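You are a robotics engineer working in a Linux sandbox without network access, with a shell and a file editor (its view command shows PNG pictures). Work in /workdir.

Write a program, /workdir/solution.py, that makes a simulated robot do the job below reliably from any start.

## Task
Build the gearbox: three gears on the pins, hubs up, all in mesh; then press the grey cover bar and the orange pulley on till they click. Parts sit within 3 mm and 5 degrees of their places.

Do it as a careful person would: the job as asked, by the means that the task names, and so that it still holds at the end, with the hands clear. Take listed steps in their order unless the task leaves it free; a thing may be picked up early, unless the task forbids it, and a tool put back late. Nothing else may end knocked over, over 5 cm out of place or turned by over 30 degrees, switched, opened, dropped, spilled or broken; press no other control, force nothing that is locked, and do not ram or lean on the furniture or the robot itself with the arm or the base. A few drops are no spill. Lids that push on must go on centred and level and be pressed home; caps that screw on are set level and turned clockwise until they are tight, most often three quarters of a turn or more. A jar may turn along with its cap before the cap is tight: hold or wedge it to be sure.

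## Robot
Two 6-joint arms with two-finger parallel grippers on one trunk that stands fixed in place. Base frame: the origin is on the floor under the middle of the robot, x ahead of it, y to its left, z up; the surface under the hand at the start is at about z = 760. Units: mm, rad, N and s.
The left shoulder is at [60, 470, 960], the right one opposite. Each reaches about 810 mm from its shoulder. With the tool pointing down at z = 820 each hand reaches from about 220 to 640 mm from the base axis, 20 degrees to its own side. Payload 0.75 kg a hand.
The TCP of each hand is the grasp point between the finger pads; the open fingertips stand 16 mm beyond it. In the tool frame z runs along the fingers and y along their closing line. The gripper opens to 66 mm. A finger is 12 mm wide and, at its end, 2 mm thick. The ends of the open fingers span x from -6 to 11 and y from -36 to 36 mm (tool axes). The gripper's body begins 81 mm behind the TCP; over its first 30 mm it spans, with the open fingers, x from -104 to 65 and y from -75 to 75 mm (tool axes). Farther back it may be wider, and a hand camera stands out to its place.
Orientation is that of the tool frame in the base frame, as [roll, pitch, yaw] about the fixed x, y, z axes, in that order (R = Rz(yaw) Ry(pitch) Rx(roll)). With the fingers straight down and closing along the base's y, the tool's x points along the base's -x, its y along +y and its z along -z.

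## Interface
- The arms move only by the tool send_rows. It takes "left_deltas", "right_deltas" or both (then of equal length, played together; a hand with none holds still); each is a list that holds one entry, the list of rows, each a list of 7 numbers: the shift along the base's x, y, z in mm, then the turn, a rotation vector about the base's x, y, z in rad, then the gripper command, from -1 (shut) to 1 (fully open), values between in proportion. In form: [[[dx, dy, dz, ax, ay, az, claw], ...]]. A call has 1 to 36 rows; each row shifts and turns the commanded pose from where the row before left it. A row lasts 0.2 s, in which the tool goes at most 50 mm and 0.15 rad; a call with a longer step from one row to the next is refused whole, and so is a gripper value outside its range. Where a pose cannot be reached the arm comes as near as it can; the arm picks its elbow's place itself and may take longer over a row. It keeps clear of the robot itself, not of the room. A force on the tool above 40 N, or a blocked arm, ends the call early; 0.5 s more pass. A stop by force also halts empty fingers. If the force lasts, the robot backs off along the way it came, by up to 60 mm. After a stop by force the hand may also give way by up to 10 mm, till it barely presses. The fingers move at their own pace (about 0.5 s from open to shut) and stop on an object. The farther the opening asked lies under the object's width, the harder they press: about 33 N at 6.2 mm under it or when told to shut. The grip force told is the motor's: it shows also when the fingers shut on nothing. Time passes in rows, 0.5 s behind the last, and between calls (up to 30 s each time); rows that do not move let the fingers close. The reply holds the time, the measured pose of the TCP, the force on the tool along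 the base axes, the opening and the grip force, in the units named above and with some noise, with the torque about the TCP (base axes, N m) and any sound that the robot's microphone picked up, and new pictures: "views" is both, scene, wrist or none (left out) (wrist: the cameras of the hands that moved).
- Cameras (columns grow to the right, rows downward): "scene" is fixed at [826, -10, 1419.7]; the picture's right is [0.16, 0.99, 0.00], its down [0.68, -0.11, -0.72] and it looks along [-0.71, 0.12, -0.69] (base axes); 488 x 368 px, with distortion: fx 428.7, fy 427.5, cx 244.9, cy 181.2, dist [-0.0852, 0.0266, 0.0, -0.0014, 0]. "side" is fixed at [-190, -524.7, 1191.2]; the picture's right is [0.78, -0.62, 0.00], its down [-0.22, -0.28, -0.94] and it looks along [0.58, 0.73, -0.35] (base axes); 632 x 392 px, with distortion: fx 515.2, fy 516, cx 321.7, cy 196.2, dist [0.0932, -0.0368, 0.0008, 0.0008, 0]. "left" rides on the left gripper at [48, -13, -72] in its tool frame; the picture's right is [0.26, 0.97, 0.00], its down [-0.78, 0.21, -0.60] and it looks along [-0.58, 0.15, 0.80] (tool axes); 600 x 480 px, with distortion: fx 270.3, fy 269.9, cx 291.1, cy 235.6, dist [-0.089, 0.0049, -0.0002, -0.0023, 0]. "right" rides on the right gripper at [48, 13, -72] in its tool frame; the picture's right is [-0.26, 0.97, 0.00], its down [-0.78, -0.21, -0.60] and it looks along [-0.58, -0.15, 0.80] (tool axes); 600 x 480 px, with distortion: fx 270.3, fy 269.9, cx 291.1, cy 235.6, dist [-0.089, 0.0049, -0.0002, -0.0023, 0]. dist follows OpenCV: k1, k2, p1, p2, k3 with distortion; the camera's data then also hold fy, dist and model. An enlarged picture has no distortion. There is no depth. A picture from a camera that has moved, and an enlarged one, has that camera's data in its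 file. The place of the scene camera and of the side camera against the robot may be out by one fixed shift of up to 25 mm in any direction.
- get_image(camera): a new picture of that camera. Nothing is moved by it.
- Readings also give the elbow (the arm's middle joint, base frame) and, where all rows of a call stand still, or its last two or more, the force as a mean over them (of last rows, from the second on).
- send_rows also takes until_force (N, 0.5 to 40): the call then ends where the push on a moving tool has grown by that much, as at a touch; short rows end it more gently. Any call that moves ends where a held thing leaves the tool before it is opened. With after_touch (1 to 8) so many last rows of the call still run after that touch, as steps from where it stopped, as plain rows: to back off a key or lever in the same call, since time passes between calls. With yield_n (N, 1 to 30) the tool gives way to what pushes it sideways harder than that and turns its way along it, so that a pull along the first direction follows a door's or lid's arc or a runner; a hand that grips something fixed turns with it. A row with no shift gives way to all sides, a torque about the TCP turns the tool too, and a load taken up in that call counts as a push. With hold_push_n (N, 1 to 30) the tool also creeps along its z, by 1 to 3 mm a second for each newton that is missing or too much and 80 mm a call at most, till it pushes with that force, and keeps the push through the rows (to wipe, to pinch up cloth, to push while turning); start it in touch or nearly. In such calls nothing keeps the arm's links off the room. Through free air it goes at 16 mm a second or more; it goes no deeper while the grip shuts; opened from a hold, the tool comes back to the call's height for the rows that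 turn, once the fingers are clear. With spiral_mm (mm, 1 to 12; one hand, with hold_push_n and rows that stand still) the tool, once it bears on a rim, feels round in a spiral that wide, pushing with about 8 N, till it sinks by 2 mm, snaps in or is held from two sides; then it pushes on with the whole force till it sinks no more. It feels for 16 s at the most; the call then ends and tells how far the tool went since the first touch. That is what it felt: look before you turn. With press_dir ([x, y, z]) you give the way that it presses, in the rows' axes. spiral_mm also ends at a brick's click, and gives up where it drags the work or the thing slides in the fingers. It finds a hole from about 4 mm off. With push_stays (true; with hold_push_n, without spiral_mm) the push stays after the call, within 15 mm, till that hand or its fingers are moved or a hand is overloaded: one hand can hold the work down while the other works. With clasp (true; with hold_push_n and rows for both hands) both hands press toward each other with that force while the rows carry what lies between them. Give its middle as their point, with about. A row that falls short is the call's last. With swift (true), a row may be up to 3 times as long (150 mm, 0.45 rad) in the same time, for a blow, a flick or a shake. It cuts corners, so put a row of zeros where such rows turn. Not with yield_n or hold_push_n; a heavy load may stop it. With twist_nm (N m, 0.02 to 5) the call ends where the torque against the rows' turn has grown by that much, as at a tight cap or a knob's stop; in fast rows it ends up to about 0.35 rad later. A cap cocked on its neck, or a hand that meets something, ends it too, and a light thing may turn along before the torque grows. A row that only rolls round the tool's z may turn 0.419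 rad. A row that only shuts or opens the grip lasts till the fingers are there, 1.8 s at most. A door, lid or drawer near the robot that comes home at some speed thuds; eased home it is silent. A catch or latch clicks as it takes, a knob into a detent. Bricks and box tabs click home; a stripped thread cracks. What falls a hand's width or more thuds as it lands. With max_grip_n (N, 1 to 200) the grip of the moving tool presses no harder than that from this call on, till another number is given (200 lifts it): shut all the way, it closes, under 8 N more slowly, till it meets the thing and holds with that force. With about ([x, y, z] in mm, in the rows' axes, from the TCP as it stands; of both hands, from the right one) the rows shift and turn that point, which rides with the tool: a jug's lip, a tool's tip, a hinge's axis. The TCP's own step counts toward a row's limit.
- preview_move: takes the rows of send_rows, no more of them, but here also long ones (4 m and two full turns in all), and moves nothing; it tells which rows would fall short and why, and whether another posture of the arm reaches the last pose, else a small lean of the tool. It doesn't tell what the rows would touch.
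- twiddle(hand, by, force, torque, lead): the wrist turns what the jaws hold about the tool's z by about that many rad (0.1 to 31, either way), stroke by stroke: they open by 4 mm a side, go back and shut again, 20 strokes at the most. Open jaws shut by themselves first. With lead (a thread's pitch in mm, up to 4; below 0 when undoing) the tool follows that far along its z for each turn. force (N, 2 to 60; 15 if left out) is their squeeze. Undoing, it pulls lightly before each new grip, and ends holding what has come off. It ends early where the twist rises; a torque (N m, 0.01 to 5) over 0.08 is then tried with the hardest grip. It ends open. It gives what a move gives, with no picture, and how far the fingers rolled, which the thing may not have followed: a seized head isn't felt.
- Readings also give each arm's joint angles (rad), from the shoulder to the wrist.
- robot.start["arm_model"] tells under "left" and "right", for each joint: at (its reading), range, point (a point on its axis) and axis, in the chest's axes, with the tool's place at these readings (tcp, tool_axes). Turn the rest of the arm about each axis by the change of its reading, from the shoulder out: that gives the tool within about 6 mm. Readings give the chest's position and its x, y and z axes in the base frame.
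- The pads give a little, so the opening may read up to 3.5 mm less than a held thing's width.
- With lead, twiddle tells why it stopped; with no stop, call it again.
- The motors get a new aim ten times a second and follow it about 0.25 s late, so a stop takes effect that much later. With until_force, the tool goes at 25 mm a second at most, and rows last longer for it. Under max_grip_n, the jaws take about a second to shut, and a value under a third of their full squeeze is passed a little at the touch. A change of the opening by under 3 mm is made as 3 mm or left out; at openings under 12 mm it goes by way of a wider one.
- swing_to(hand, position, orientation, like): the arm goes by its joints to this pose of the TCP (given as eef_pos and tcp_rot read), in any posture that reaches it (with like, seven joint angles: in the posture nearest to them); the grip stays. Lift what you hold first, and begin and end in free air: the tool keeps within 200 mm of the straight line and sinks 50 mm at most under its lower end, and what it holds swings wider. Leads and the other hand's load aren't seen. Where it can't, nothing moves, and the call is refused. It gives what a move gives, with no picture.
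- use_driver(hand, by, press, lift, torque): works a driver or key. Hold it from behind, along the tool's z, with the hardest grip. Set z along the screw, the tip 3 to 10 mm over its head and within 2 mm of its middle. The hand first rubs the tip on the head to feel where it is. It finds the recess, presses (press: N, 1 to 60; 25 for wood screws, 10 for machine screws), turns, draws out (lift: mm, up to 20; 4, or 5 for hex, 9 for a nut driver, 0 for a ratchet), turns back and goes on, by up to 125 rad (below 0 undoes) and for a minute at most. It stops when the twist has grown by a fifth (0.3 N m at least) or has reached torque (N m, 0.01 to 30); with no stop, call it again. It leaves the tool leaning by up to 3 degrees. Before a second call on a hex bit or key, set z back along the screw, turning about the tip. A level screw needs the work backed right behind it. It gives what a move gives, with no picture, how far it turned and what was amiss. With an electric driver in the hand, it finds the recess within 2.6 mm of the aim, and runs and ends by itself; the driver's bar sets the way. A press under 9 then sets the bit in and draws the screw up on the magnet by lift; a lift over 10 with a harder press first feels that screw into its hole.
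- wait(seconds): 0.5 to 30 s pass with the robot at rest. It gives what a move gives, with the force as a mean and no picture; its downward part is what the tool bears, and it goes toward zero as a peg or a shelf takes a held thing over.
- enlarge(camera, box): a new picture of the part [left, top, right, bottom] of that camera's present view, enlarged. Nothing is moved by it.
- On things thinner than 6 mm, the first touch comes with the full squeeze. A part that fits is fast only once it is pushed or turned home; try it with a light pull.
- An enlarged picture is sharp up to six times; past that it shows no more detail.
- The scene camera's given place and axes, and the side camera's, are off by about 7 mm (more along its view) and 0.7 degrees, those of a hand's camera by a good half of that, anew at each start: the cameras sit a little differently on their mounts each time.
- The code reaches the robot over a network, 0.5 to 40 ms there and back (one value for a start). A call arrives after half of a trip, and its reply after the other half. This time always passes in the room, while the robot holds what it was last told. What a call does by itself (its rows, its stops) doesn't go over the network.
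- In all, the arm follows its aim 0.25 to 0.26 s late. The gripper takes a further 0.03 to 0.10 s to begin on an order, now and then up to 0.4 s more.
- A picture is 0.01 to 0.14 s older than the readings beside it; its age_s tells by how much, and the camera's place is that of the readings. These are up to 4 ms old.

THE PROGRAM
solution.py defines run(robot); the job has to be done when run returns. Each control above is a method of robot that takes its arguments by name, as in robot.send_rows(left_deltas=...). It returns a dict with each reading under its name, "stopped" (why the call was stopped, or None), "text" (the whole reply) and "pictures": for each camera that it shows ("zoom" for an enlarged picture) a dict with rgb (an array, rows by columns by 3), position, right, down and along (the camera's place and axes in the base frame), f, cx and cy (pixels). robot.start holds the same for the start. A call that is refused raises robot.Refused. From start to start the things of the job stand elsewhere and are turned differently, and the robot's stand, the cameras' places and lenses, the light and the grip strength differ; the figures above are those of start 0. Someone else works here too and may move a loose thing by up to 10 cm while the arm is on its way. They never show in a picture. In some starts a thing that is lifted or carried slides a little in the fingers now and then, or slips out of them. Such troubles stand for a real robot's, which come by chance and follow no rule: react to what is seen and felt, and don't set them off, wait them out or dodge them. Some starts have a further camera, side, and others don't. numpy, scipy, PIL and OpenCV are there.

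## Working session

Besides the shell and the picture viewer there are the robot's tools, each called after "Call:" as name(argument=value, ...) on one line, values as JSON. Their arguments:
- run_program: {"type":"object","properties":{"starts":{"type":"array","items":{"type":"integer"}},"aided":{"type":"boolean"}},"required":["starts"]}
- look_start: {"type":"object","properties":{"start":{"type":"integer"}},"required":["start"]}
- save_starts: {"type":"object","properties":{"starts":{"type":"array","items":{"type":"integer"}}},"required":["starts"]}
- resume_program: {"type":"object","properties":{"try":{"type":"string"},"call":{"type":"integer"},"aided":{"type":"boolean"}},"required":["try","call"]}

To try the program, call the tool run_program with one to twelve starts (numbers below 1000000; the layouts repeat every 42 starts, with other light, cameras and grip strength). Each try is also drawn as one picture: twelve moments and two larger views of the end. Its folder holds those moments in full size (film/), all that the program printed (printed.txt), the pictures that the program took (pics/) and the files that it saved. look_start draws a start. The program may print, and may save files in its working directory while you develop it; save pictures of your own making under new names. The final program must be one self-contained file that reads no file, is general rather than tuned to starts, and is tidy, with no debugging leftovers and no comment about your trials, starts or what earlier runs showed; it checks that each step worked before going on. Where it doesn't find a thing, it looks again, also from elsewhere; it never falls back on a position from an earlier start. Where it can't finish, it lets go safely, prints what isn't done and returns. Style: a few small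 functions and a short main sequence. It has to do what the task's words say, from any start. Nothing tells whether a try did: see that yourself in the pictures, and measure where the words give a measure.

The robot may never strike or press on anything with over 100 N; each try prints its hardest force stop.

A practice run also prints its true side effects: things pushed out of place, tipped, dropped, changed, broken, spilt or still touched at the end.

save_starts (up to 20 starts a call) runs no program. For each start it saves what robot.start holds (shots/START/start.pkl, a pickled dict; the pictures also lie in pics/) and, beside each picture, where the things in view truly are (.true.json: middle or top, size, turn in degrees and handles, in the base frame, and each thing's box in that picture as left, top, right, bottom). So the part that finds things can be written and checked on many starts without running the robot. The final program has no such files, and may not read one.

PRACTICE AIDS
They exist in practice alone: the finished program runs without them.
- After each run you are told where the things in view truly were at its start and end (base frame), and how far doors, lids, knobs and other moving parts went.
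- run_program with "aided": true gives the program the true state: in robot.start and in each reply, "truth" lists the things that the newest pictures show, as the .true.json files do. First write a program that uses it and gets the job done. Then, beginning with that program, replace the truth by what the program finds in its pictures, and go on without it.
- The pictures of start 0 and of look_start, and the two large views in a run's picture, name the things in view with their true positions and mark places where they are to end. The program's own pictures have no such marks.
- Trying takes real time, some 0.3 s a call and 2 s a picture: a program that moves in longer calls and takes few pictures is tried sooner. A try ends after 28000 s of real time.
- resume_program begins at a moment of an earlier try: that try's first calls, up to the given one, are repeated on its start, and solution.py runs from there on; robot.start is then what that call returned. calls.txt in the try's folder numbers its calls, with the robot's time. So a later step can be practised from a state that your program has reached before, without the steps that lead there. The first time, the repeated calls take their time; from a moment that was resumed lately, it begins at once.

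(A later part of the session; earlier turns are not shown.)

View /workdir/v/a.png

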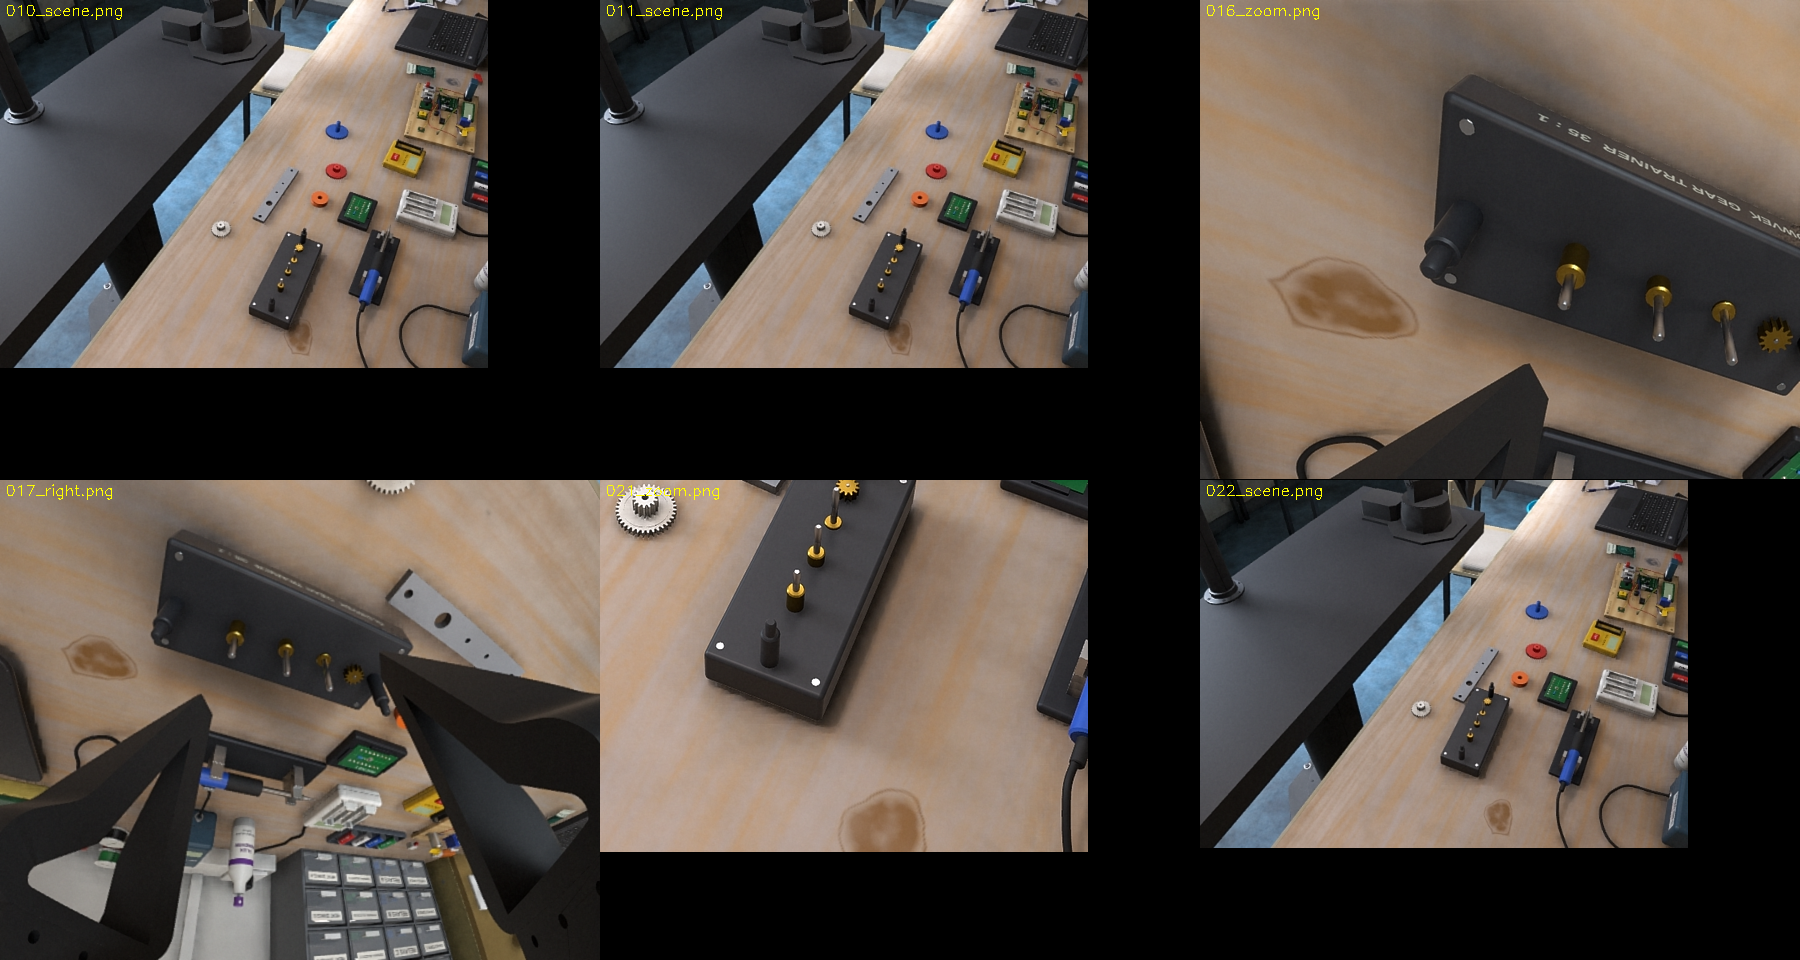

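Call:
run_program(starts=[5010,5011,5012,5013,5014,5015,5016,5017,5018,5019,5020], aided=false)

```text
start 5010: the program ran to its end; ended at 686 s after 358 calls; force stops 0; side effects: none; picture: runs/073_start5010/film.png
truly, at the start (base frame, mm): gearbox base middle [477.0, -17.0, 794.0], turned -99.0 degrees; white gear middle [372.0, -275.0, 768.0], turned 130.0 degrees; red gear middle [354.0, 165.0, 768.0], turned -46.0 degrees; blue gear middle [524.0, 181.0, 776.0], turned -102.0 degrees; cover bar middle [375.0, -60.0, 764.0], turned -99.0 degrees; pulley middle [463.0, -205.0, 766.0], turned 125.0 degrees; green practice board middle [595.0, -35.0, 774.0], turned -90.0 degrees; steel board holder middle [595.0, -35.0, 767.0], turned -90.0 degrees; soldering iron middle [661.0, -155.0, 799.0], turned -90.0 degrees; soldering iron rest middle [660.0, -140.0, 783.0], turned -90.0 degrees
truly, at the end (base frame, mm): gearbox base middle [472.0, -24.0, 794.0], turned -102.0 degrees; white gear middle [478.0, 3.0, 800.0], turned 114.0 degrees; red gear middle [472.0, -25.0, 807.0], turned -103.0 degrees; blue gear middle [466.0, -57.0, 822.0], turned -132.0 degrees; cover bar middle [472.0, -24.0, 821.0], turned -102.0 degrees; pulley middle [466.0, -57.0, 832.0], turned 137.0 degrees; empty white reel middle [535.0, -595.0, 772.0], turned -70.0 degrees; motor switch middle [643.0, 419.0, 782.0], slid to 0.0 (shut 0.0, open 12.0); servo dial middle [652.0, 370.0, 790.0], turned to 0.0 degrees (shut 0.0, open 180.0); board power switch middle [641.0, 457.0, 782.0], slid to 0.0 (shut 0.0, open 12.0); yellow bell button middle [652.0, 323.0, 779.0], slid to -0.0 (shut 0.0, open 2.0)
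truly, parts that move: motor switch slides from 0 (shut) to 12 (open) mm: 0 at the start, 0 to 0 on the way, 0 at the end; servo dial turns from 0 (shut) to 180 (open) degrees: 0 at the start, 0 to 0 on the way, 0 at the end; yellow bell button slides from 0 (shut) to 2 (open) mm: -0 at the start, -0 to -0 on the way, -0 at the end; second bay contact spring slides from 0 (shut) to 2 (open) mm: -0 at the start, -0 to -0 on the way, -0 at the end; first bay contact spring slides from 0 (shut) to 2 (open) mm: -0 at the start, -0 to -0 on the way, -0 at the end; test button slides from 0 (shut) to 2 (open) mm: -0 at the start, -0 to -0 on the way, -0 at the end; tester contact spring slides from 0 (shut) to 2 (open) mm: -0 at the start, -0 to -0 on the way, -0 at the end; top desk drawer slides from 0 (shut) to 360 (open) mm: 0 at the start, 0 to 0 on the way, 0 at the end

start 5011: the program ran to its end; ended at 710 s after 355 calls; force stops 0; side effects: none; picture: runs/073_start5011/film.png
truly, at the start (base frame, mm): gearbox base middle [358.0, -1.0, 794.0], turned -98.0 degrees; white gear middle [290.0, -146.0, 768.0], turned 161.0 degrees; red gear middle [421.0, 203.0, 768.0], turned 62.0 degrees; blue gear middle [326.0, 207.0, 776.0], turned -37.0 degrees; cover bar middle [254.0, -26.0, 764.0], turned 87.0 degrees; pulley middle [373.0, -174.0, 766.0], turned 1.0 degrees; green practice board middle [495.0, -35.0, 774.0], turned -90.0 degrees; steel board holder middle [495.0, -35.0, 767.0], turned -90.0 degrees; soldering iron middle [561.0, -156.0, 799.0], turned -90.0 degrees; soldering iron rest middle [560.0, -140.0, 783.0], turned -90.0 degrees; test button middle [526.0, 138.0, 780.0], slid to -0.0 (shut 0.0, open 2.0); white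 battery charger middle [620.0, 15.0, 777.0], turned -88.0 degrees; yellow battery tester middle [545.0, 155.0, 774.0], turned -94.0 degrees; spray head middle [745.0, -95.0, 883.0], slid to -0.0 (shut 0.0, open 5.0); yellow bell button middle [552.0, 323.0, 779.0], slid to -0.0 (shut 0.0, open 2.0); servo dial middle [553.0, 369.0, 790.0], turned to 0.0 degrees (shut 0.0, open 180.0)
truly, at the end (base frame, mm): gearbox base middle [357.0, -1.0, 794.0], turned -99.0 degrees; white gear middle [361.0, 27.0, 800.0], turned 104.0 degrees; red gear middle [356.0, -2.0, 807.0], turned 40.0 degrees; blue gear middle [352.0, -34.0, 822.0], turned -82.0 degrees; cover bar middle [357.0, -1.0, 821.0], turned -99.0 degrees; pulley middle [352.0, -34.0, 832.0], turned 12.0 degrees; motor switch middle [543.0, 419.0, 782.0], slid to 0.0 (shut 0.0, open 12.0); servo dial middle [553.0, 369.0, 790.0], turned to 0.0 degrees (shut 0.0, open 180.0); board power switch middle [541.0, 457.0, 782.0], slid to 0.0 (shut 0.0, open 12.0); empty white reel middle [435.0, -595.0, 772.0], turned -70.0 degrees; yellow bell button middle [552.0, 323.0, 779.0], slid to -0.0 (shut 0.0, open 2.0); kitchen scale tare button middle [524.0, -525.0, 779.0], slid to -0.0 (shut 0.0, open 2.0); soldering iron middle [561.0, -156.0, 799.0], turned -90.0 degrees; experiment board middle [600.0, 360.0, 780.0], turned -87.0 degrees; test button middle [526.0, 138.0, 780.0], slid to -0.0 (shut 0.0, open 2.0); yellow battery tester middle [545.0, 155.0, 774.0], turned -94.0 degrees
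truly, parts that move: test button slides from 0 (shut) to 2 (open) mm: -0 at the start, -0 to -0 on the way, -0 at the end; spray head slides from 0 (shut) to 5 (open) mm: -0 at the start, -0 to -0 on the way, -0 at the end; yellow bell button slides from 0 (shut) to 2 (open) mm: -0 at the start, -0 to -0 on the way, -0 at the end; servo dial turns from 0 (shut) to 180 (open) degrees: 0 at the start, 0 to 0 on the way, 0 at the end; motor switch slides from 0 (shut) to 12 (open) mm: 0 at the start, 0 to 0 on the way, 0 at the end; board power switch slides from 0 (shut) to 12 (open) mm: 0 at the start, 0 to 0 on the way, 0 at the end; kitchen scale tare button slides from 0 (shut) to 2 (open) mm: -0 at the start, -0 to -0 on the way, -0 at the end; top desk drawer slides from 0 (shut) to 360 (open) mm: 0 at the start, 0 to 0 on the way, 0 at the end

start 5012: the program ran to its end; ended at 780 s after 409 calls; force stops 0; side effects: none; picture: runs/073_start5012/film.png
truly, at the start (base frame, mm): gearbox base middle [464.0, 8.0, 794.0], turned 75.0 degrees; white gear middle [449.0, -233.0, 768.0], turned -32.0 degrees; red gear middle [389.0, 160.0, 768.0], turned -120.0 degrees; blue gear middle [476.0, 205.0, 776.0], turned -71.0 degrees; cover bar middle [362.0, -47.0, 764.0], turned -83.0 degrees; pulley middle [533.0, -118.0, 766.0], turned 14.0 degrees; test button middle [626.0, 138.0, 780.0], slid to -0.0 (shut 0.0, open 2.0); yellow battery tester middle [645.0, 155.0, 774.0], turned -94.0 degrees; green practice board middle [595.0, -35.0, 774.0], turned -90.0 degrees; steel board holder middle [595.0, -35.0, 767.0], turned -90.0 degrees; yellow bell button middle [652.0, 323.0, 779.0], slid to -0.0 (shut 0.0, open 2.0); second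 bay contact spring middle [677.0, -4.0, 791.0], slid to -0.0 (shut 0.0, open 2.0); soldering iron middle [661.0, -156.0, 799.0], turned -90.0 degrees; servo dial middle [653.0, 369.0, 790.0], turned to 0.0 degrees (shut 0.0, open 180.0); soldering iron rest middle [660.0, -140.0, 783.0], turned -90.0 degrees; motor switch middle [643.0, 419.0, 782.0], slid to 0.0 (shut 0.0, open 12.0)
truly, at the end (base frame, mm): gearbox base middle [447.0, -10.0, 794.0], turned 84.0 degrees; white gear middle [444.0, -38.0, 800.0], turned -36.0 degrees; red gear middle [447.0, -9.0, 807.0], turned -140.0 degrees; blue gear middle [450.0, 24.0, 822.0], turned -55.0 degrees; cover bar middle [447.0, -10.0, 821.0], turned 84.0 degrees; pulley middle [450.0, 24.0, 832.0], turned 5.0 degrees; empty white reel middle [535.0, -595.0, 772.0], turned -70.0 degrees; motor switch middle [643.0, 419.0, 782.0], slid to 0.0 (shut 0.0, open 12.0); servo dial middle [653.0, 369.0, 790.0], turned to 0.0 degrees (shut 0.0, open 180.0)
truly, parts that move: test button slides from 0 (shut) to 2 (open) mm: -0 at the start, -0 to -0 on the way, -0 at the end; yellow bell button slides from 0 (shut) to 2 (open) mm: -0 at the start, -0 to -0 on the way, -0 at the end; second bay contact spring slides from 0 (shut) to 2 (open) mm: -0 at the start, -0 to -0 on the way, -0 at the end; servo dial turns from 0 (shut) to 180 (open) degrees: 0 at the start, 0 to 0 on the way, 0 at the end; motor switch slides from 0 (shut) to 12 (open) mm: 0 at the start, 0 to 0 on the way, 0 at the end; board power switch slides from 0 (shut) to 12 (open) mm: 0 at the start, 0 to 0 on the way, 0 at the end; top desk drawer slides from 0 (shut) to 360 (open) mm: 0 at the start, 0 to 0 on the way, 0 at the end; spray head slides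 from 0 (shut) to 5 (open) mm: -0 at the start, -0 to -0 on the way, -0 at the end

start 5013: the program ran to its end; ended at 563 s after 302 calls; force stops 0; side effects: none; picture: runs/073_start5013/film.png
truly, at the start (base frame, mm): gearbox base middle [379.0, -51.0, 794.0], turned -90.0 degrees; white gear middle [318.0, 97.0, 768.0], turned -141.0 degrees; red gear middle [443.0, 144.0, 768.0], turned -13.0 degrees; blue gear middle [358.0, 216.0, 776.0], turned 157.0 degrees; cover bar middle [294.0, -58.0, 764.0], turned -76.0 degrees; pulley middle [463.0, -178.0, 766.0], turned 4.0 degrees; green practice board middle [495.0, -35.0, 774.0], turned -90.0 degrees; steel board holder middle [495.0, -35.0, 767.0], turned -90.0 degrees; tester contact spring middle [521.0, 182.0, 785.0], slid to -0.0 (shut 0.0, open 2.0); test button middle [526.0, 138.0, 780.0], slid to -0.0 (shut 0.0, open 2.0); soldering iron middle [561.0, -155.0, 799.0], turned -90.0 degrees; yellow battery tester middle [545.0, 155.0, 774.0], turned -94.0 degrees; soldering iron rest middle [560.0, -140.0, 783.0], turned -90.0 degrees; second bay contact spring middle [577.0, -4.0, 791.0], slid to -0.0 (shut 0.0, open 2.0); first bay contact spring middle [576.0, 30.0, 791.0], slid to -0.0 (shut 0.0, open 2.0)
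truly, at the end (base frame, mm): gearbox base middle [379.0, -51.0, 794.0], turned -90.0 degrees; white gear middle [378.0, -23.0, 800.0], turned -135.0 degrees; red gear middle [379.0, -52.0, 807.0], turned -44.0 degrees; blue gear middle [379.0, -85.0, 822.0], turned 115.0 degrees; cover bar middle [379.0, -51.0, 821.0], turned -90.0 degrees; pulley middle [379.0, -85.0, 832.0], turned 4.0 degrees; servo dial middle [552.0, 370.0, 790.0], turned to 0.0 degrees (shut 0.0, open 180.0); motor switch middle [543.0, 419.0, 782.0], slid to 0.0 (shut 0.0, open 12.0); board power switch middle [541.0, 457.0, 782.0], slid to 0.0 (shut 0.0, open 12.0); yellow bell button middle [552.0, 323.0, 779.0], slid to -0.0 (shut 0.0, open 2.0); empty white reel middle [435.0, -595.0, 772.0], turned -70.0 degrees; kitchen scale tare button middle [524.0, -525.0, 779.0], slid to -0.0 (shut 0.0, open 2.0); tester contact spring middle [521.0, 182.0, 785.0], slid to -0.0 (shut 0.0, open 2.0); soldering iron middle [561.0, -155.0, 799.0], turned -90.0 degrees; test button middle [526.0, 138.0, 780.0], slid to -0.0 (shut 0.0, open 2.0); experiment board middle [600.0, 360.0, 780.0], turned -87.0 degrees
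truly, parts that move: tester contact spring slides from 0 (shut) to 2 (open) mm: -0 at the start, -0 to -0 on the way, -0 at the end; test button slides from 0 (shut) to 2 (open) mm: -0 at the start, -0 to -0 on the way, -0 at the end; second bay contact spring slides from 0 (shut) to 2 (open) mm: -0 at the start, -0 to -0 on the way, -0 at the end; first bay contact spring slides from 0 (shut) to 2 (open) mm: -0 at the start, -0 to -0 on the way, -0 at the end; servo dial turns from 0 (shut) to 180 (open) degrees: 0 at the start, 0 to 0 on the way, 0 at the end; yellow bell button slides from 0 (shut) to 2 (open) mm: -0 at the start, -0 to -0 on the way, -0 at the end; motor switch slides from 0 (shut) to 12 (open) mm: 0 at the start, 0 to 0 on the way, 0 at the end; kitchen scale tare button slides from 0 (shut) to 2 (open) mm: -0 at the start, -0 to -0 on the way, -0 at the end

start 5014: the program ran to its end; ended at 655 s after 334 calls; force stops 0; side effects: none; picture: runs/073_start5014/film.png
truly, at the start (base frame, mm): gearbox base middle [389.0, -7.0, 794.0], turned -95.0 degrees; white gear middle [478.0, -94.0, 768.0], turned 23.0 degrees; red gear middle [474.0, 96.0, 768.0], turned -3.0 degrees; blue gear middle [404.0, 177.0, 776.0], turned 70.0 degrees; cover bar middle [313.0, 51.0, 764.0], turned -91.0 degrees; pulley middle [378.0, -189.0, 766.0], turned -138.0 degrees; green practice board middle [545.0, 15.0, 774.0], turned -90.0 degrees; steel board holder middle [545.0, 15.0, 767.0], turned -90.0 degrees; soldering iron middle [611.0, -106.0, 799.0], turned -90.0 degrees; soldering iron rest middle [610.0, -90.0, 783.0], turned -90.0 degrees; test button middle [576.0, 188.0, 780.0], slid to -0.0 (shut 0.0, open 2.0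); tester contact spring middle [571.0, 232.0, 785.0], slid to -0.0 (shut 0.0, open 2.0); yellow battery tester middle [595.0, 205.0, 774.0], turned -94.0 degrees; first bay contact spring middle [626.0, 80.0, 791.0], slid to -0.0 (shut 0.0, open 2.0); white battery charger middle [670.0, 65.0, 777.0], turned -88.0 degrees; yellow bell button middle [602.0, 373.0, 779.0], slid to -0.0 (shut 0.0, open 2.0)
truly, at the end (base frame, mm): gearbox base middle [389.0, -8.0, 794.0], turned -95.0 degrees; white gear middle [391.0, 20.0, 800.0], turned 36.0 degrees; red gear middle [389.0, -9.0, 807.0], turned -38.0 degrees; blue gear middle [386.0, -42.0, 822.0], turned 50.0 degrees; cover bar middle [389.0, -8.0, 821.0], turned -95.0 degrees; pulley middle [386.0, -42.0, 832.0], turned -128.0 degrees; empty white reel middle [485.0, -545.0, 772.0], turned -70.0 degrees; kitchen scale tare button middle [574.0, -475.0, 779.0], slid to -0.0 (shut 0.0, open 2.0); tester contact spring middle [571.0, 232.0, 785.0], slid to -0.0 (shut 0.0, open 2.0); servo dial middle [603.0, 419.0, 790.0], turned to 0.0 degrees (shut 0.0, open 180.0); motor switch middle [593.0, 469.0, 782.0], slid to 0.0 (shut 0.0, open 12.0); test button middle [576.0, 188.0, 780.0], slid to -0.0 (shut 0.0, open 2.0); board power switch middle [591.0, 507.0, 782.0], slid to 0.0 (shut 0.0, open 12.0); top desk drawer middle [435.0, -469.0, 618.0], slid to 0.0 (shut 0.0, open 360.0); yellow battery tester middle [595.0, 205.0, 774.0], turned -94.0 degrees; mug middle [580.0, -620.0, 807.0], turned -120.0 degrees
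truly, parts that move: test button slides from 0 (shut) to 2 (open) mm: -0 at the start, -0 to -0 on the way, -0 at the end; tester contact spring slides from 0 (shut) to 2 (open) mm: -0 at the start, -0 to -0 on the way, -0 at the end; first bay contact spring slides from 0 (shut) to 2 (open) mm: -0 at the start, -0 to -0 on the way, -0 at the end; yellow bell button slides from 0 (shut) to 2 (open) mm: -0 at the start, -0 to -0 on the way, -0 at the end; servo dial turns from 0 (shut) to 180 (open) degrees: 0 at the start, 0 to 0 on the way, 0 at the end; kitchen scale tare button slides from 0 (shut) to 2 (open) mm: -0 at the start, -0 to -0 on the way, -0 at the end; top desk drawer slides from 0 (shut) to 360 (open) mm: 0 at the start, 0 to 0 on the way, 0 at the end; spray head slides from 0 (shut) to 5 (open) mm: -0 at the start, -0 to -0 on the way, -0 at the end

start 5015: the program ran to its end; ended at 682 s after 358 calls; force stops 0; side effects: none; picture: runs/073_start5015/film.png
truly, at the start (base frame, mm): gearbox base middle [446.0, -78.0, 794.0], turned -97.0 degrees; white gear middle [397.0, 64.0, 768.0], turned 115.0 degrees; red gear middle [430.0, 200.0, 768.0], turned 26.0 degrees; blue gear middle [469.0, 63.0, 776.0], turned -106.0 degrees; cover bar middle [349.0, -59.0, 764.0], turned -77.0 degrees; pulley middle [538.0, 45.0, 766.0], turned 106.0 degrees; green practice board middle [595.0, -35.0, 774.0], turned -90.0 degrees; steel board holder middle [595.0, -35.0, 767.0], turned -90.0 degrees; tester contact spring middle [621.0, 182.0, 785.0], slid to -0.0 (shut 0.0, open 2.0); test button middle [626.0, 138.0, 780.0], slid to -0.0 (shut 0.0, open 2.0); soldering iron middle [661.0, -155.0, 799.0], turned -90.0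 degrees; yellow battery tester middle [645.0, 155.0, 774.0], turned -94.0 degrees; soldering iron rest middle [660.0, -140.0, 783.0], turned -90.0 degrees; yellow bell button middle [652.0, 323.0, 779.0], slid to -0.0 (shut 0.0, open 2.0); servo dial middle [652.0, 370.0, 790.0], turned to 0.0 degrees (shut 0.0, open 180.0)
truly, at the end (base frame, mm): gearbox base middle [446.0, -80.0, 794.0], turned -97.0 degrees; white gear middle [449.0, -52.0, 800.0], turned 95.0 degrees; red gear middle [446.0, -81.0, 807.0], turned -8.0 degrees; blue gear middle [442.0, -114.0, 822.0], turned -138.0 degrees; cover bar middle [446.0, -80.0, 821.0], turned -97.0 degrees; pulley middle [442.0, -114.0, 832.0], turned 133.0 degrees; empty white reel middle [535.0, -595.0, 772.0], turned -70.0 degrees; motor switch middle [643.0, 419.0, 782.0], slid to 0.0 (shut 0.0, open 12.0); servo dial middle [652.0, 370.0, 790.0], turned to 0.0 degrees (shut 0.0, open 180.0); board power switch middle [641.0, 457.0, 782.0], slid to 0.0 (shut 0.0, open 12.0); yellow bell button middle [652.0, 323.0, 779.0], slid to -0.0 (shut 0.0, open 2.0)
truly, parts that move: tester contact spring slides from 0 (shut) to 2 (open) mm: -0 at the start, -0 to -0 on the way, -0 at the end; test button slides from 0 (shut) to 2 (open) mm: -0 at the start, -0 to -0 on the way, -0 at the end; yellow bell button slides from 0 (shut) to 2 (open) mm: -0 at the start, -0 to -0 on the way, -0 at the end; servo dial turns from 0 (shut) to 180 (open) degrees: 0 at the start, 0 to 0 on the way, 0 at the end; motor switch slides from 0 (shut) to 12 (open) mm: 0 at the start, 0 to 0 on the way, 0 at the end; board power switch slides from 0 (shut) to 12 (open) mm: 0 at the start, 0 to 0 on the way, 0 at the end; spray head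 slides from 0 (shut) to 5 (open) mm: -0 at the start, -0 to -0 on the way, -0 at the end; yellow propeller turns from 0 (shut) to 360 (open) degrees: -0 at the start, -0 to -0 on the way, -0 at the end

start 5016: the program ran to its end; ended at 1959 s after 729 calls; force stops 0; side effects: none; picture: runs/073_start5016/film.png
truly, at the start (base frame, mm): gearbox base middle [381.0, 8.0, 794.0], turned -87.0 degrees; white gear middle [466.0, 30.0, 768.0], turned -152.0 degrees; red gear middle [457.0, -63.0, 768.0], turned 1.0 degrees; blue gear middle [374.0, 173.0, 776.0], turned -110.0 degrees; cover bar middle [294.0, 37.0, 764.0], turned -87.0 degrees; pulley middle [408.0, -196.0, 766.0], turned -113.0 degrees; test button middle [576.0, 188.0, 780.0], slid to -0.0 (shut 0.0, open 2.0); yellow battery tester middle [595.0, 205.0, 774.0], turned -94.0 degrees; green practice board middle [545.0, 15.0, 774.0], turned -90.0 degrees; steel board holder middle [545.0, 15.0, 767.0], turned -90.0 degrees; soldering iron middle [611.0, -106.0, 799.0], turned -90.0 degrees; soldering iron rest middle [610.0, -90.0, 783.0], turned -90.0 degrees; yellow bell button middle [602.0, 373.0, 779.0], slid to -0.0 (shut 0.0, open 2.0); white battery charger middle [670.0, 65.0, 777.0], turned -88.0 degrees; servo dial middle [603.0, 419.0, 790.0], turned to 0.0 degrees (shut 0.0, open 180.0); yellow propeller middle [700.0, 320.0, 806.0], turned to -0.0 degrees (shut 0.0, open 360.0)
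truly, at the end (base frame, mm): gearbox base middle [381.0, 8.0, 794.0], turned -87.0 degrees; white gear middle [379.0, 36.0, 800.0], turned -101.0 degrees; red gear middle [381.0, 6.0, 807.0], turned -44.0 degrees; blue gear middle [382.0, -26.0, 822.0], turned -118.0 degrees; cover bar middle [294.0, 37.0, 764.0], turned -87.0 degrees; pulley middle [408.0, -196.0, 766.0], turned -113.0 degrees; empty white reel middle [485.0, -545.0, 772.0], turned -70.0 degrees; servo dial middle [603.0, 419.0, 790.0], turned to 0.0 degrees (shut 0.0, open 180.0); yellow bell button middle [602.0, 373.0, 779.0], slid to -0.0 (shut 0.0, open 2.0); motor switch middle [593.0, 469.0, 782.0], slid to 0.0 (shut 0.0, open 12.0); board power switch middle [591.0, 507.0, 782.0], slid to 0.0 (shut 0.0, open 12.0); test button middle [576.0, 188.0, 780.0], slid to -0.0 (shut 0.0, open 2.0); top desk drawer middle [435.0, -469.0, 618.0], slid to 0.0 (shut 0.0, open 360.0); yellow battery tester middle [595.0, 205.0, 774.0], turned -94.0 degrees; mug middle [580.0, -620.0, 807.0], turned -120.0 degrees
truly, parts that move: test button slides from 0 (shut) to 2 (open) mm: -0 at the start, -0 to -0 on the way, -0 at the end; yellow bell button slides from 0 (shut) to 2 (open) mm: -0 at the start, -0 to -0 on the way, -0 at the end; servo dial turns from 0 (shut) to 180 (open) degrees: 0 at the start, 0 to 0 on the way, 0 at the end; yellow propeller turns from 0 (shut) to 360 (open) degrees: -0 at the start, -0 to -0 on the way, -0 at the end; motor switch slides from 0 (shut) to 12 (open) mm: 0 at the start, 0 to 0 on the way, 0 at the end; board power switch slides from 0 (shut) to 12 (open) mm: 0 at the start, 0 to 0 on the way, 0 at the end; top desk drawer slides from 0 (shut) to 360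 (open) mm: 0 at the start, 0 to 0 on the way, 0 at the end; kitchen scale tare button slides from 0 (shut) to 2 (open) mm: -0 at the start, -0 to -0 on the way, -0 at the end
Not fitted: cover bar, pulley (the base is nowhere to be seen).

start 5017: the program ran to its end; ended at 557 s after 307 calls; force stops 0; side effects: none; picture: runs/073_start5017/film.png
truly, at the start (base frame, mm): gearbox base middle [448.0, 22.0, 794.0], turned -101.0 degrees; white gear middle [496.0, -136.0, 768.0], turned -79.0 degrees; red gear middle [368.0, 182.0, 768.0], turned 21.0 degrees; blue gear middle [449.0, 263.0, 776.0], turned 147.0 degrees; cover bar middle [343.0, 13.0, 764.0], turned -80.0 degrees; pulley middle [384.0, -210.0, 766.0], turned -107.0 degrees; green practice board middle [595.0, 15.0, 774.0], turned -90.0 degrees; steel board holder middle [595.0, 15.0, 767.0], turned -90.0 degrees; soldering iron middle [661.0, -105.0, 799.0], turned -90.0 degrees; test button middle [626.0, 188.0, 780.0], slid to -0.0 (shut 0.0, open 2.0); soldering iron rest middle [660.0, -90.0, 783.0], turned -90.0 degrees; yellow battery tester middle [645.0, 205.0, 774.0], turned -94.0 degrees; yellow bell button middle [652.0, 373.0, 779.0], slid to -0.0 (shut 0.0, open 2.0); servo dial middle [652.0, 420.0, 790.0], turned to 0.0 degrees (shut 0.0, open 180.0); motor switch middle [643.0, 469.0, 782.0], slid to 0.0 (shut 0.0, open 12.0); white battery charger middle [720.0, 65.0, 777.0], turned -88.0 degrees
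truly, at the end (base frame, mm): gearbox base middle [447.0, 21.0, 794.0], turned -101.0 degrees; white gear middle [452.0, 48.0, 800.0], turned -92.0 degrees; red gear middle [447.0, 20.0, 807.0], turned 28.0 degrees; blue gear middle [441.0, -13.0, 822.0], turned 93.0 degrees; cover bar middle [447.0, 21.0, 821.0], turned -101.0 degrees; pulley middle [441.0, -13.0, 832.0], turned -124.0 degrees; empty white reel middle [535.0, -545.0, 772.0], turned -70.0 degrees; servo dial middle [652.0, 420.0, 790.0], turned to 0.0 degrees (shut 0.0, open 180.0); yellow bell button middle [652.0, 373.0, 779.0], slid to -0.0 (shut 0.0, open 2.0); motor switch middle [643.0, 469.0, 782.0], slid to 0.0 (shut 0.0, open 12.0)
truly, parts that move: test button slides from 0 (shut) to 2 (open) mm: -0 at the start, -0 to -0 on the way, -0 at the end; yellow bell button slides from 0 (shut) to 2 (open) mm: -0 at the start, -0 to -0 on the way, -0 at the end; servo dial turns from 0 (shut) to 180 (open) degrees: 0 at the start, 0 to 0 on the way, 0 at the end; motor switch slides from 0 (shut) to 12 (open) mm: 0 at the start, 0 to 0 on the way, 0 at the end; board power switch slides from 0 (shut) to 12 (open) mm: 0 at the start, 0 to 0 on the way, 0 at the end; spray head slides from 0 (shut) to 5 (open) mm: -0 at the start, -0 to -0 on the way, -0 at the end; top desk drawer slides from 0 (shut) to 360 (open) mm: 0 at the start, 0 to 0 on the way, 0 at the end; yellow propeller turns from 0 (shut) to 360 (open) degrees: -0 at the start, -0 to -0 on the way, -0 at the end

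start 5018: the program ran to its end; ended at 585 s after 314 calls; force stops 0; side effects: none; picture: runs/073_start5018/film.png
truly, at the start (base frame, mm): gearbox base middle [414.0, -88.0, 794.0], turned 156.0 degrees; white gear middle [383.0, -215.0, 768.0], turned -116.0 degrees; red gear middle [467.0, 34.0, 768.0], turned 173.0 degrees; blue gear middle [361.0, 107.0, 776.0], turned -62.0 degrees; cover bar middle [478.0, 205.0, 764.0], turned 23.0 degrees; pulley middle [480.0, -187.0, 766.0], turned 179.0 degrees; tester contact spring middle [621.0, 182.0, 785.0], slid to -0.0 (shut 0.0, open 2.0); test button middle [626.0, 138.0, 780.0], slid to -0.0 (shut 0.0, open 2.0); green practice board middle [595.0, -35.0, 774.0], turned -90.0 degrees; steel board holder middle [595.0, -35.0, 767.0], turned -90.0 degrees; yellow battery tester middle [645.0, 155.0, 774.0], turned -94.0 degrees; first bay contact spring middle [676.0, 30.0, 791.0], slid to -0.0 (shut 0.0, open 2.0); soldering iron middle [661.0, -156.0, 799.0], turned -90.0 degrees; second bay contact spring middle [677.0, -4.0, 791.0], slid to -0.0 (shut 0.0, open 2.0); soldering iron rest middle [660.0, -140.0, 783.0], turned -90.0 degrees; yellow bell button middle [652.0, 323.0, 779.0], slid to -0.0 (shut 0.0, open 2.0)
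truly, at the end (base frame, mm): gearbox base middle [414.0, -87.0, 794.0], turned 156.0 degrees; white gear middle [439.0, -99.0, 800.0], turned -139.0 degrees; red gear middle [412.0, -87.0, 807.0], turned 165.0 degrees; blue gear middle [383.0, -74.0, 822.0], turned -101.0 degrees; cover bar middle [414.0, -87.0, 821.0], turned 156.0 degrees; pulley middle [383.0, -74.0, 832.0], turned 136.0 degrees; empty white reel middle [535.0, -595.0, 772.0], turned -70.0 degrees; motor switch middle [643.0, 419.0, 782.0], slid to 0.0 (shut 0.0, open 12.0); servo dial middle [653.0, 369.0, 790.0], turned to 0.0 degrees (shut 0.0, open 180.0); board power switch middle [641.0, 457.0, 782.0], slid to 0.0 (shut 0.0, open 12.0); yellow bell button middle [652.0, 323.0, 779.0], slid to -0.0 (shut 0.0, open 2.0)
truly, parts that move: tester contact spring slides from 0 (shut) to 2 (open) mm: -0 at the start, -0 to -0 on the way, -0 at the end; test button slides from 0 (shut) to 2 (open) mm: -0 at the start, -0 to -0 on the way, -0 at the end; first bay contact spring slides from 0 (shut) to 2 (open) mm: -0 at the start, -0 to -0 on the way, -0 at the end; second bay contact spring slides from 0 (shut) to 2 (open) mm: -0 at the start, -0 to -0 on the way, -0 at the end; yellow bell button slides from 0 (shut) to 2 (open) mm: -0 at the start, -0 to -0 on the way, -0 at the end; motor switch slides from 0 (shut) to 12 (open) mm: 0 at the start, 0 to 0 on the way, 0 at the end; servo dial turns from 0 (shut) to 180 (open) degrees: 0 at the start, 0 to 0 on the way, 0 at the end; board power switch slides from 0 (shut) to 12 (open) mm: 0 at the start, 0 to 0 on the way, 0 at the end

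start 5019: the program ran to its end; ended at 551 s after 307 calls; force stops 0; side effects: none; picture: runs/073_start5019/film.png
truly, at the start (base frame, mm): gearbox base middle [464.0, -15.0, 794.0], turned -86.0 degrees; white gear middle [459.0, -232.0, 768.0], turned 163.0 degrees; red gear middle [454.0, 209.0, 768.0], turned -52.0 degrees; blue gear middle [368.0, 129.0, 776.0], turned 107.0 degrees; cover bar middle [364.0, -125.0, 764.0], turned -70.0 degrees; pulley middle [552.0, -164.0, 766.0], turned -22.0 degrees; green practice board middle [595.0, -35.0, 774.0], turned -90.0 degrees; steel board holder middle [595.0, -35.0, 767.0], turned -90.0 degrees; soldering iron middle [661.0, -156.0, 799.0], turned -90.0 degrees; test button middle [626.0, 138.0, 780.0], slid to -0.0 (shut 0.0, open 2.0); soldering iron rest middle [660.0, -140.0, 783.0], turned -90.0 degrees; yellow battery tester middle [645.0, 155.0, 774.0], turned -94.0 degrees
truly, at the end (base frame, mm): gearbox base middle [464.0, -22.0, 794.0], turned -86.0 degrees; white gear middle [462.0, 5.0, 800.0], turned 161.0 degrees; red gear middle [464.0, -23.0, 807.0], turned -100.0 degrees; blue gear middle [467.0, -56.0, 822.0], turned 87.0 degrees; cover bar middle [464.0, -22.0, 821.0], turned -86.0 degrees; pulley middle [467.0, -56.0, 832.0], turned -6.0 degrees; empty white reel middle [535.0, -595.0, 772.0], turned -70.0 degrees; motor switch middle [643.0, 419.0, 782.0], slid to 0.0 (shut 0.0, open 12.0); servo dial middle [653.0, 369.0, 790.0], turned to 0.0 degrees (shut 0.0, open 180.0); board power switch middle [641.0, 457.0, 782.0], slid to 0.0 (shut 0.0, open 12.0); yellow bell button middle [652.0, 323.0, 779.0], slid to -0.0 (shut 0.0, open 2.0)
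truly, parts that move: test button slides from 0 (shut) to 2 (open) mm: -0 at the start, -0 to -0 on the way, -0 at the end; motor switch slides from 0 (shut) to 12 (open) mm: 0 at the start, 0 to 0 on the way, 0 at the end; servo dial turns from 0 (shut) to 180 (open) degrees: 0 at the start, 0 to 0 on the way, 0 at the end; board power switch slides from 0 (shut) to 12 (open) mm: 0 at the start, 0 to 0 on the way, 0 at the end; spray head slides from 0 (shut) to 5 (open) mm: -0 at the start, -0 to -0 on the way, -0 at the end; yellow bell button slides from 0 (shut) to 2 (open) mm: -0 at the start, -0 to -0 on the way, -0 at the end; first bay contact spring slides from 0 (shut) to 2 (open) mm: -0 at the start, -0 to -0 on the way, -0 at the end; yellow propeller turns from 0 (shut) to 360 (open) degrees: -0 at the start, -0 to -0 on the way, -0 at the end

start 5020: the program ran to its end; ended at 608 s after 333 calls; force stops 0; side effects: none; picture: runs/073_start5020/film.png
truly, at the start (base frame, mm): gearbox base middle [461.0, 28.0, 794.0], turned -86.0 degrees; white gear middle [548.0, -81.0, 768.0], turned 157.0 degrees; red gear middle [418.0, 188.0, 768.0], turned 119.0 degrees; blue gear middle [546.0, 182.0, 776.0], turned -176.0 degrees; cover bar middle [372.0, -60.0, 764.0], turned -82.0 degrees; pulley middle [535.0, 86.0, 766.0], turned -173.0 degrees; green practice board middle [595.0, 15.0, 774.0], turned -90.0 degrees; steel board holder middle [595.0, 15.0, 767.0], turned -90.0 degrees
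truly, at the end (base frame, mm): gearbox base middle [460.0, 28.0, 794.0], turned -86.0 degrees; white gear middle [458.0, 56.0, 800.0], turned -176.0 degrees; red gear middle [460.0, 27.0, 807.0], turned 98.0 degrees; blue gear middle [463.0, -6.0, 822.0], turned 169.0 degrees; cover bar middle [460.0, 28.0, 821.0], turned -86.0 degrees; pulley middle [463.0, -6.0, 832.0], turned -127.0 degrees; tester contact spring middle [621.0, 232.0, 785.0], slid to -0.0 (shut 0.0, open 2.0); servo dial middle [653.0, 419.0, 790.0], turned to 0.0 degrees (shut 0.0, open 180.0); yellow bell button middle [652.0, 373.0, 779.0], slid to -0.0 (shut 0.0, open 2.0); motor switch middle [643.0, 469.0, 782.0], slid to 0.0 (shut 0.0, open 12.0)
truly, parts that move: servo dial turns from 0 (shut) to 180 (open) degrees: 0 at the start, 0 to 0 on the way, 0 at the end; yellow bell button slides from 0 (shut) to 2 (open) mm: -0 at the start, -0 to -0 on the way, -0 at the end; test button slides from 0 (shut) to 2 (open) mm: -0 at the start, -0 to -0 on the way, -0 at the end; motor switch slides from 0 (shut) to 12 (open) mm: 0 at the start, 0 to 0 on the way, 0 at the end; board power switch slides from 0 (shut) to 12 (open) mm: 0 at the start, 0 to 0 on the way, 0 at the end; first bay contact spring slides from 0 (shut) to 2 (open) mm: -0 at the start, -0 to -0 on the way, -0 at the end; second bay contact spring slides from 0 (shut) to 2 (open) mm: -0 at the start, -0 to -0 on the way, -0 at the end; tester contact spring slides from 0 (shut) to 2 (open) mm: -0 at the start, -0 to -0 on the way, -0 at the end
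```

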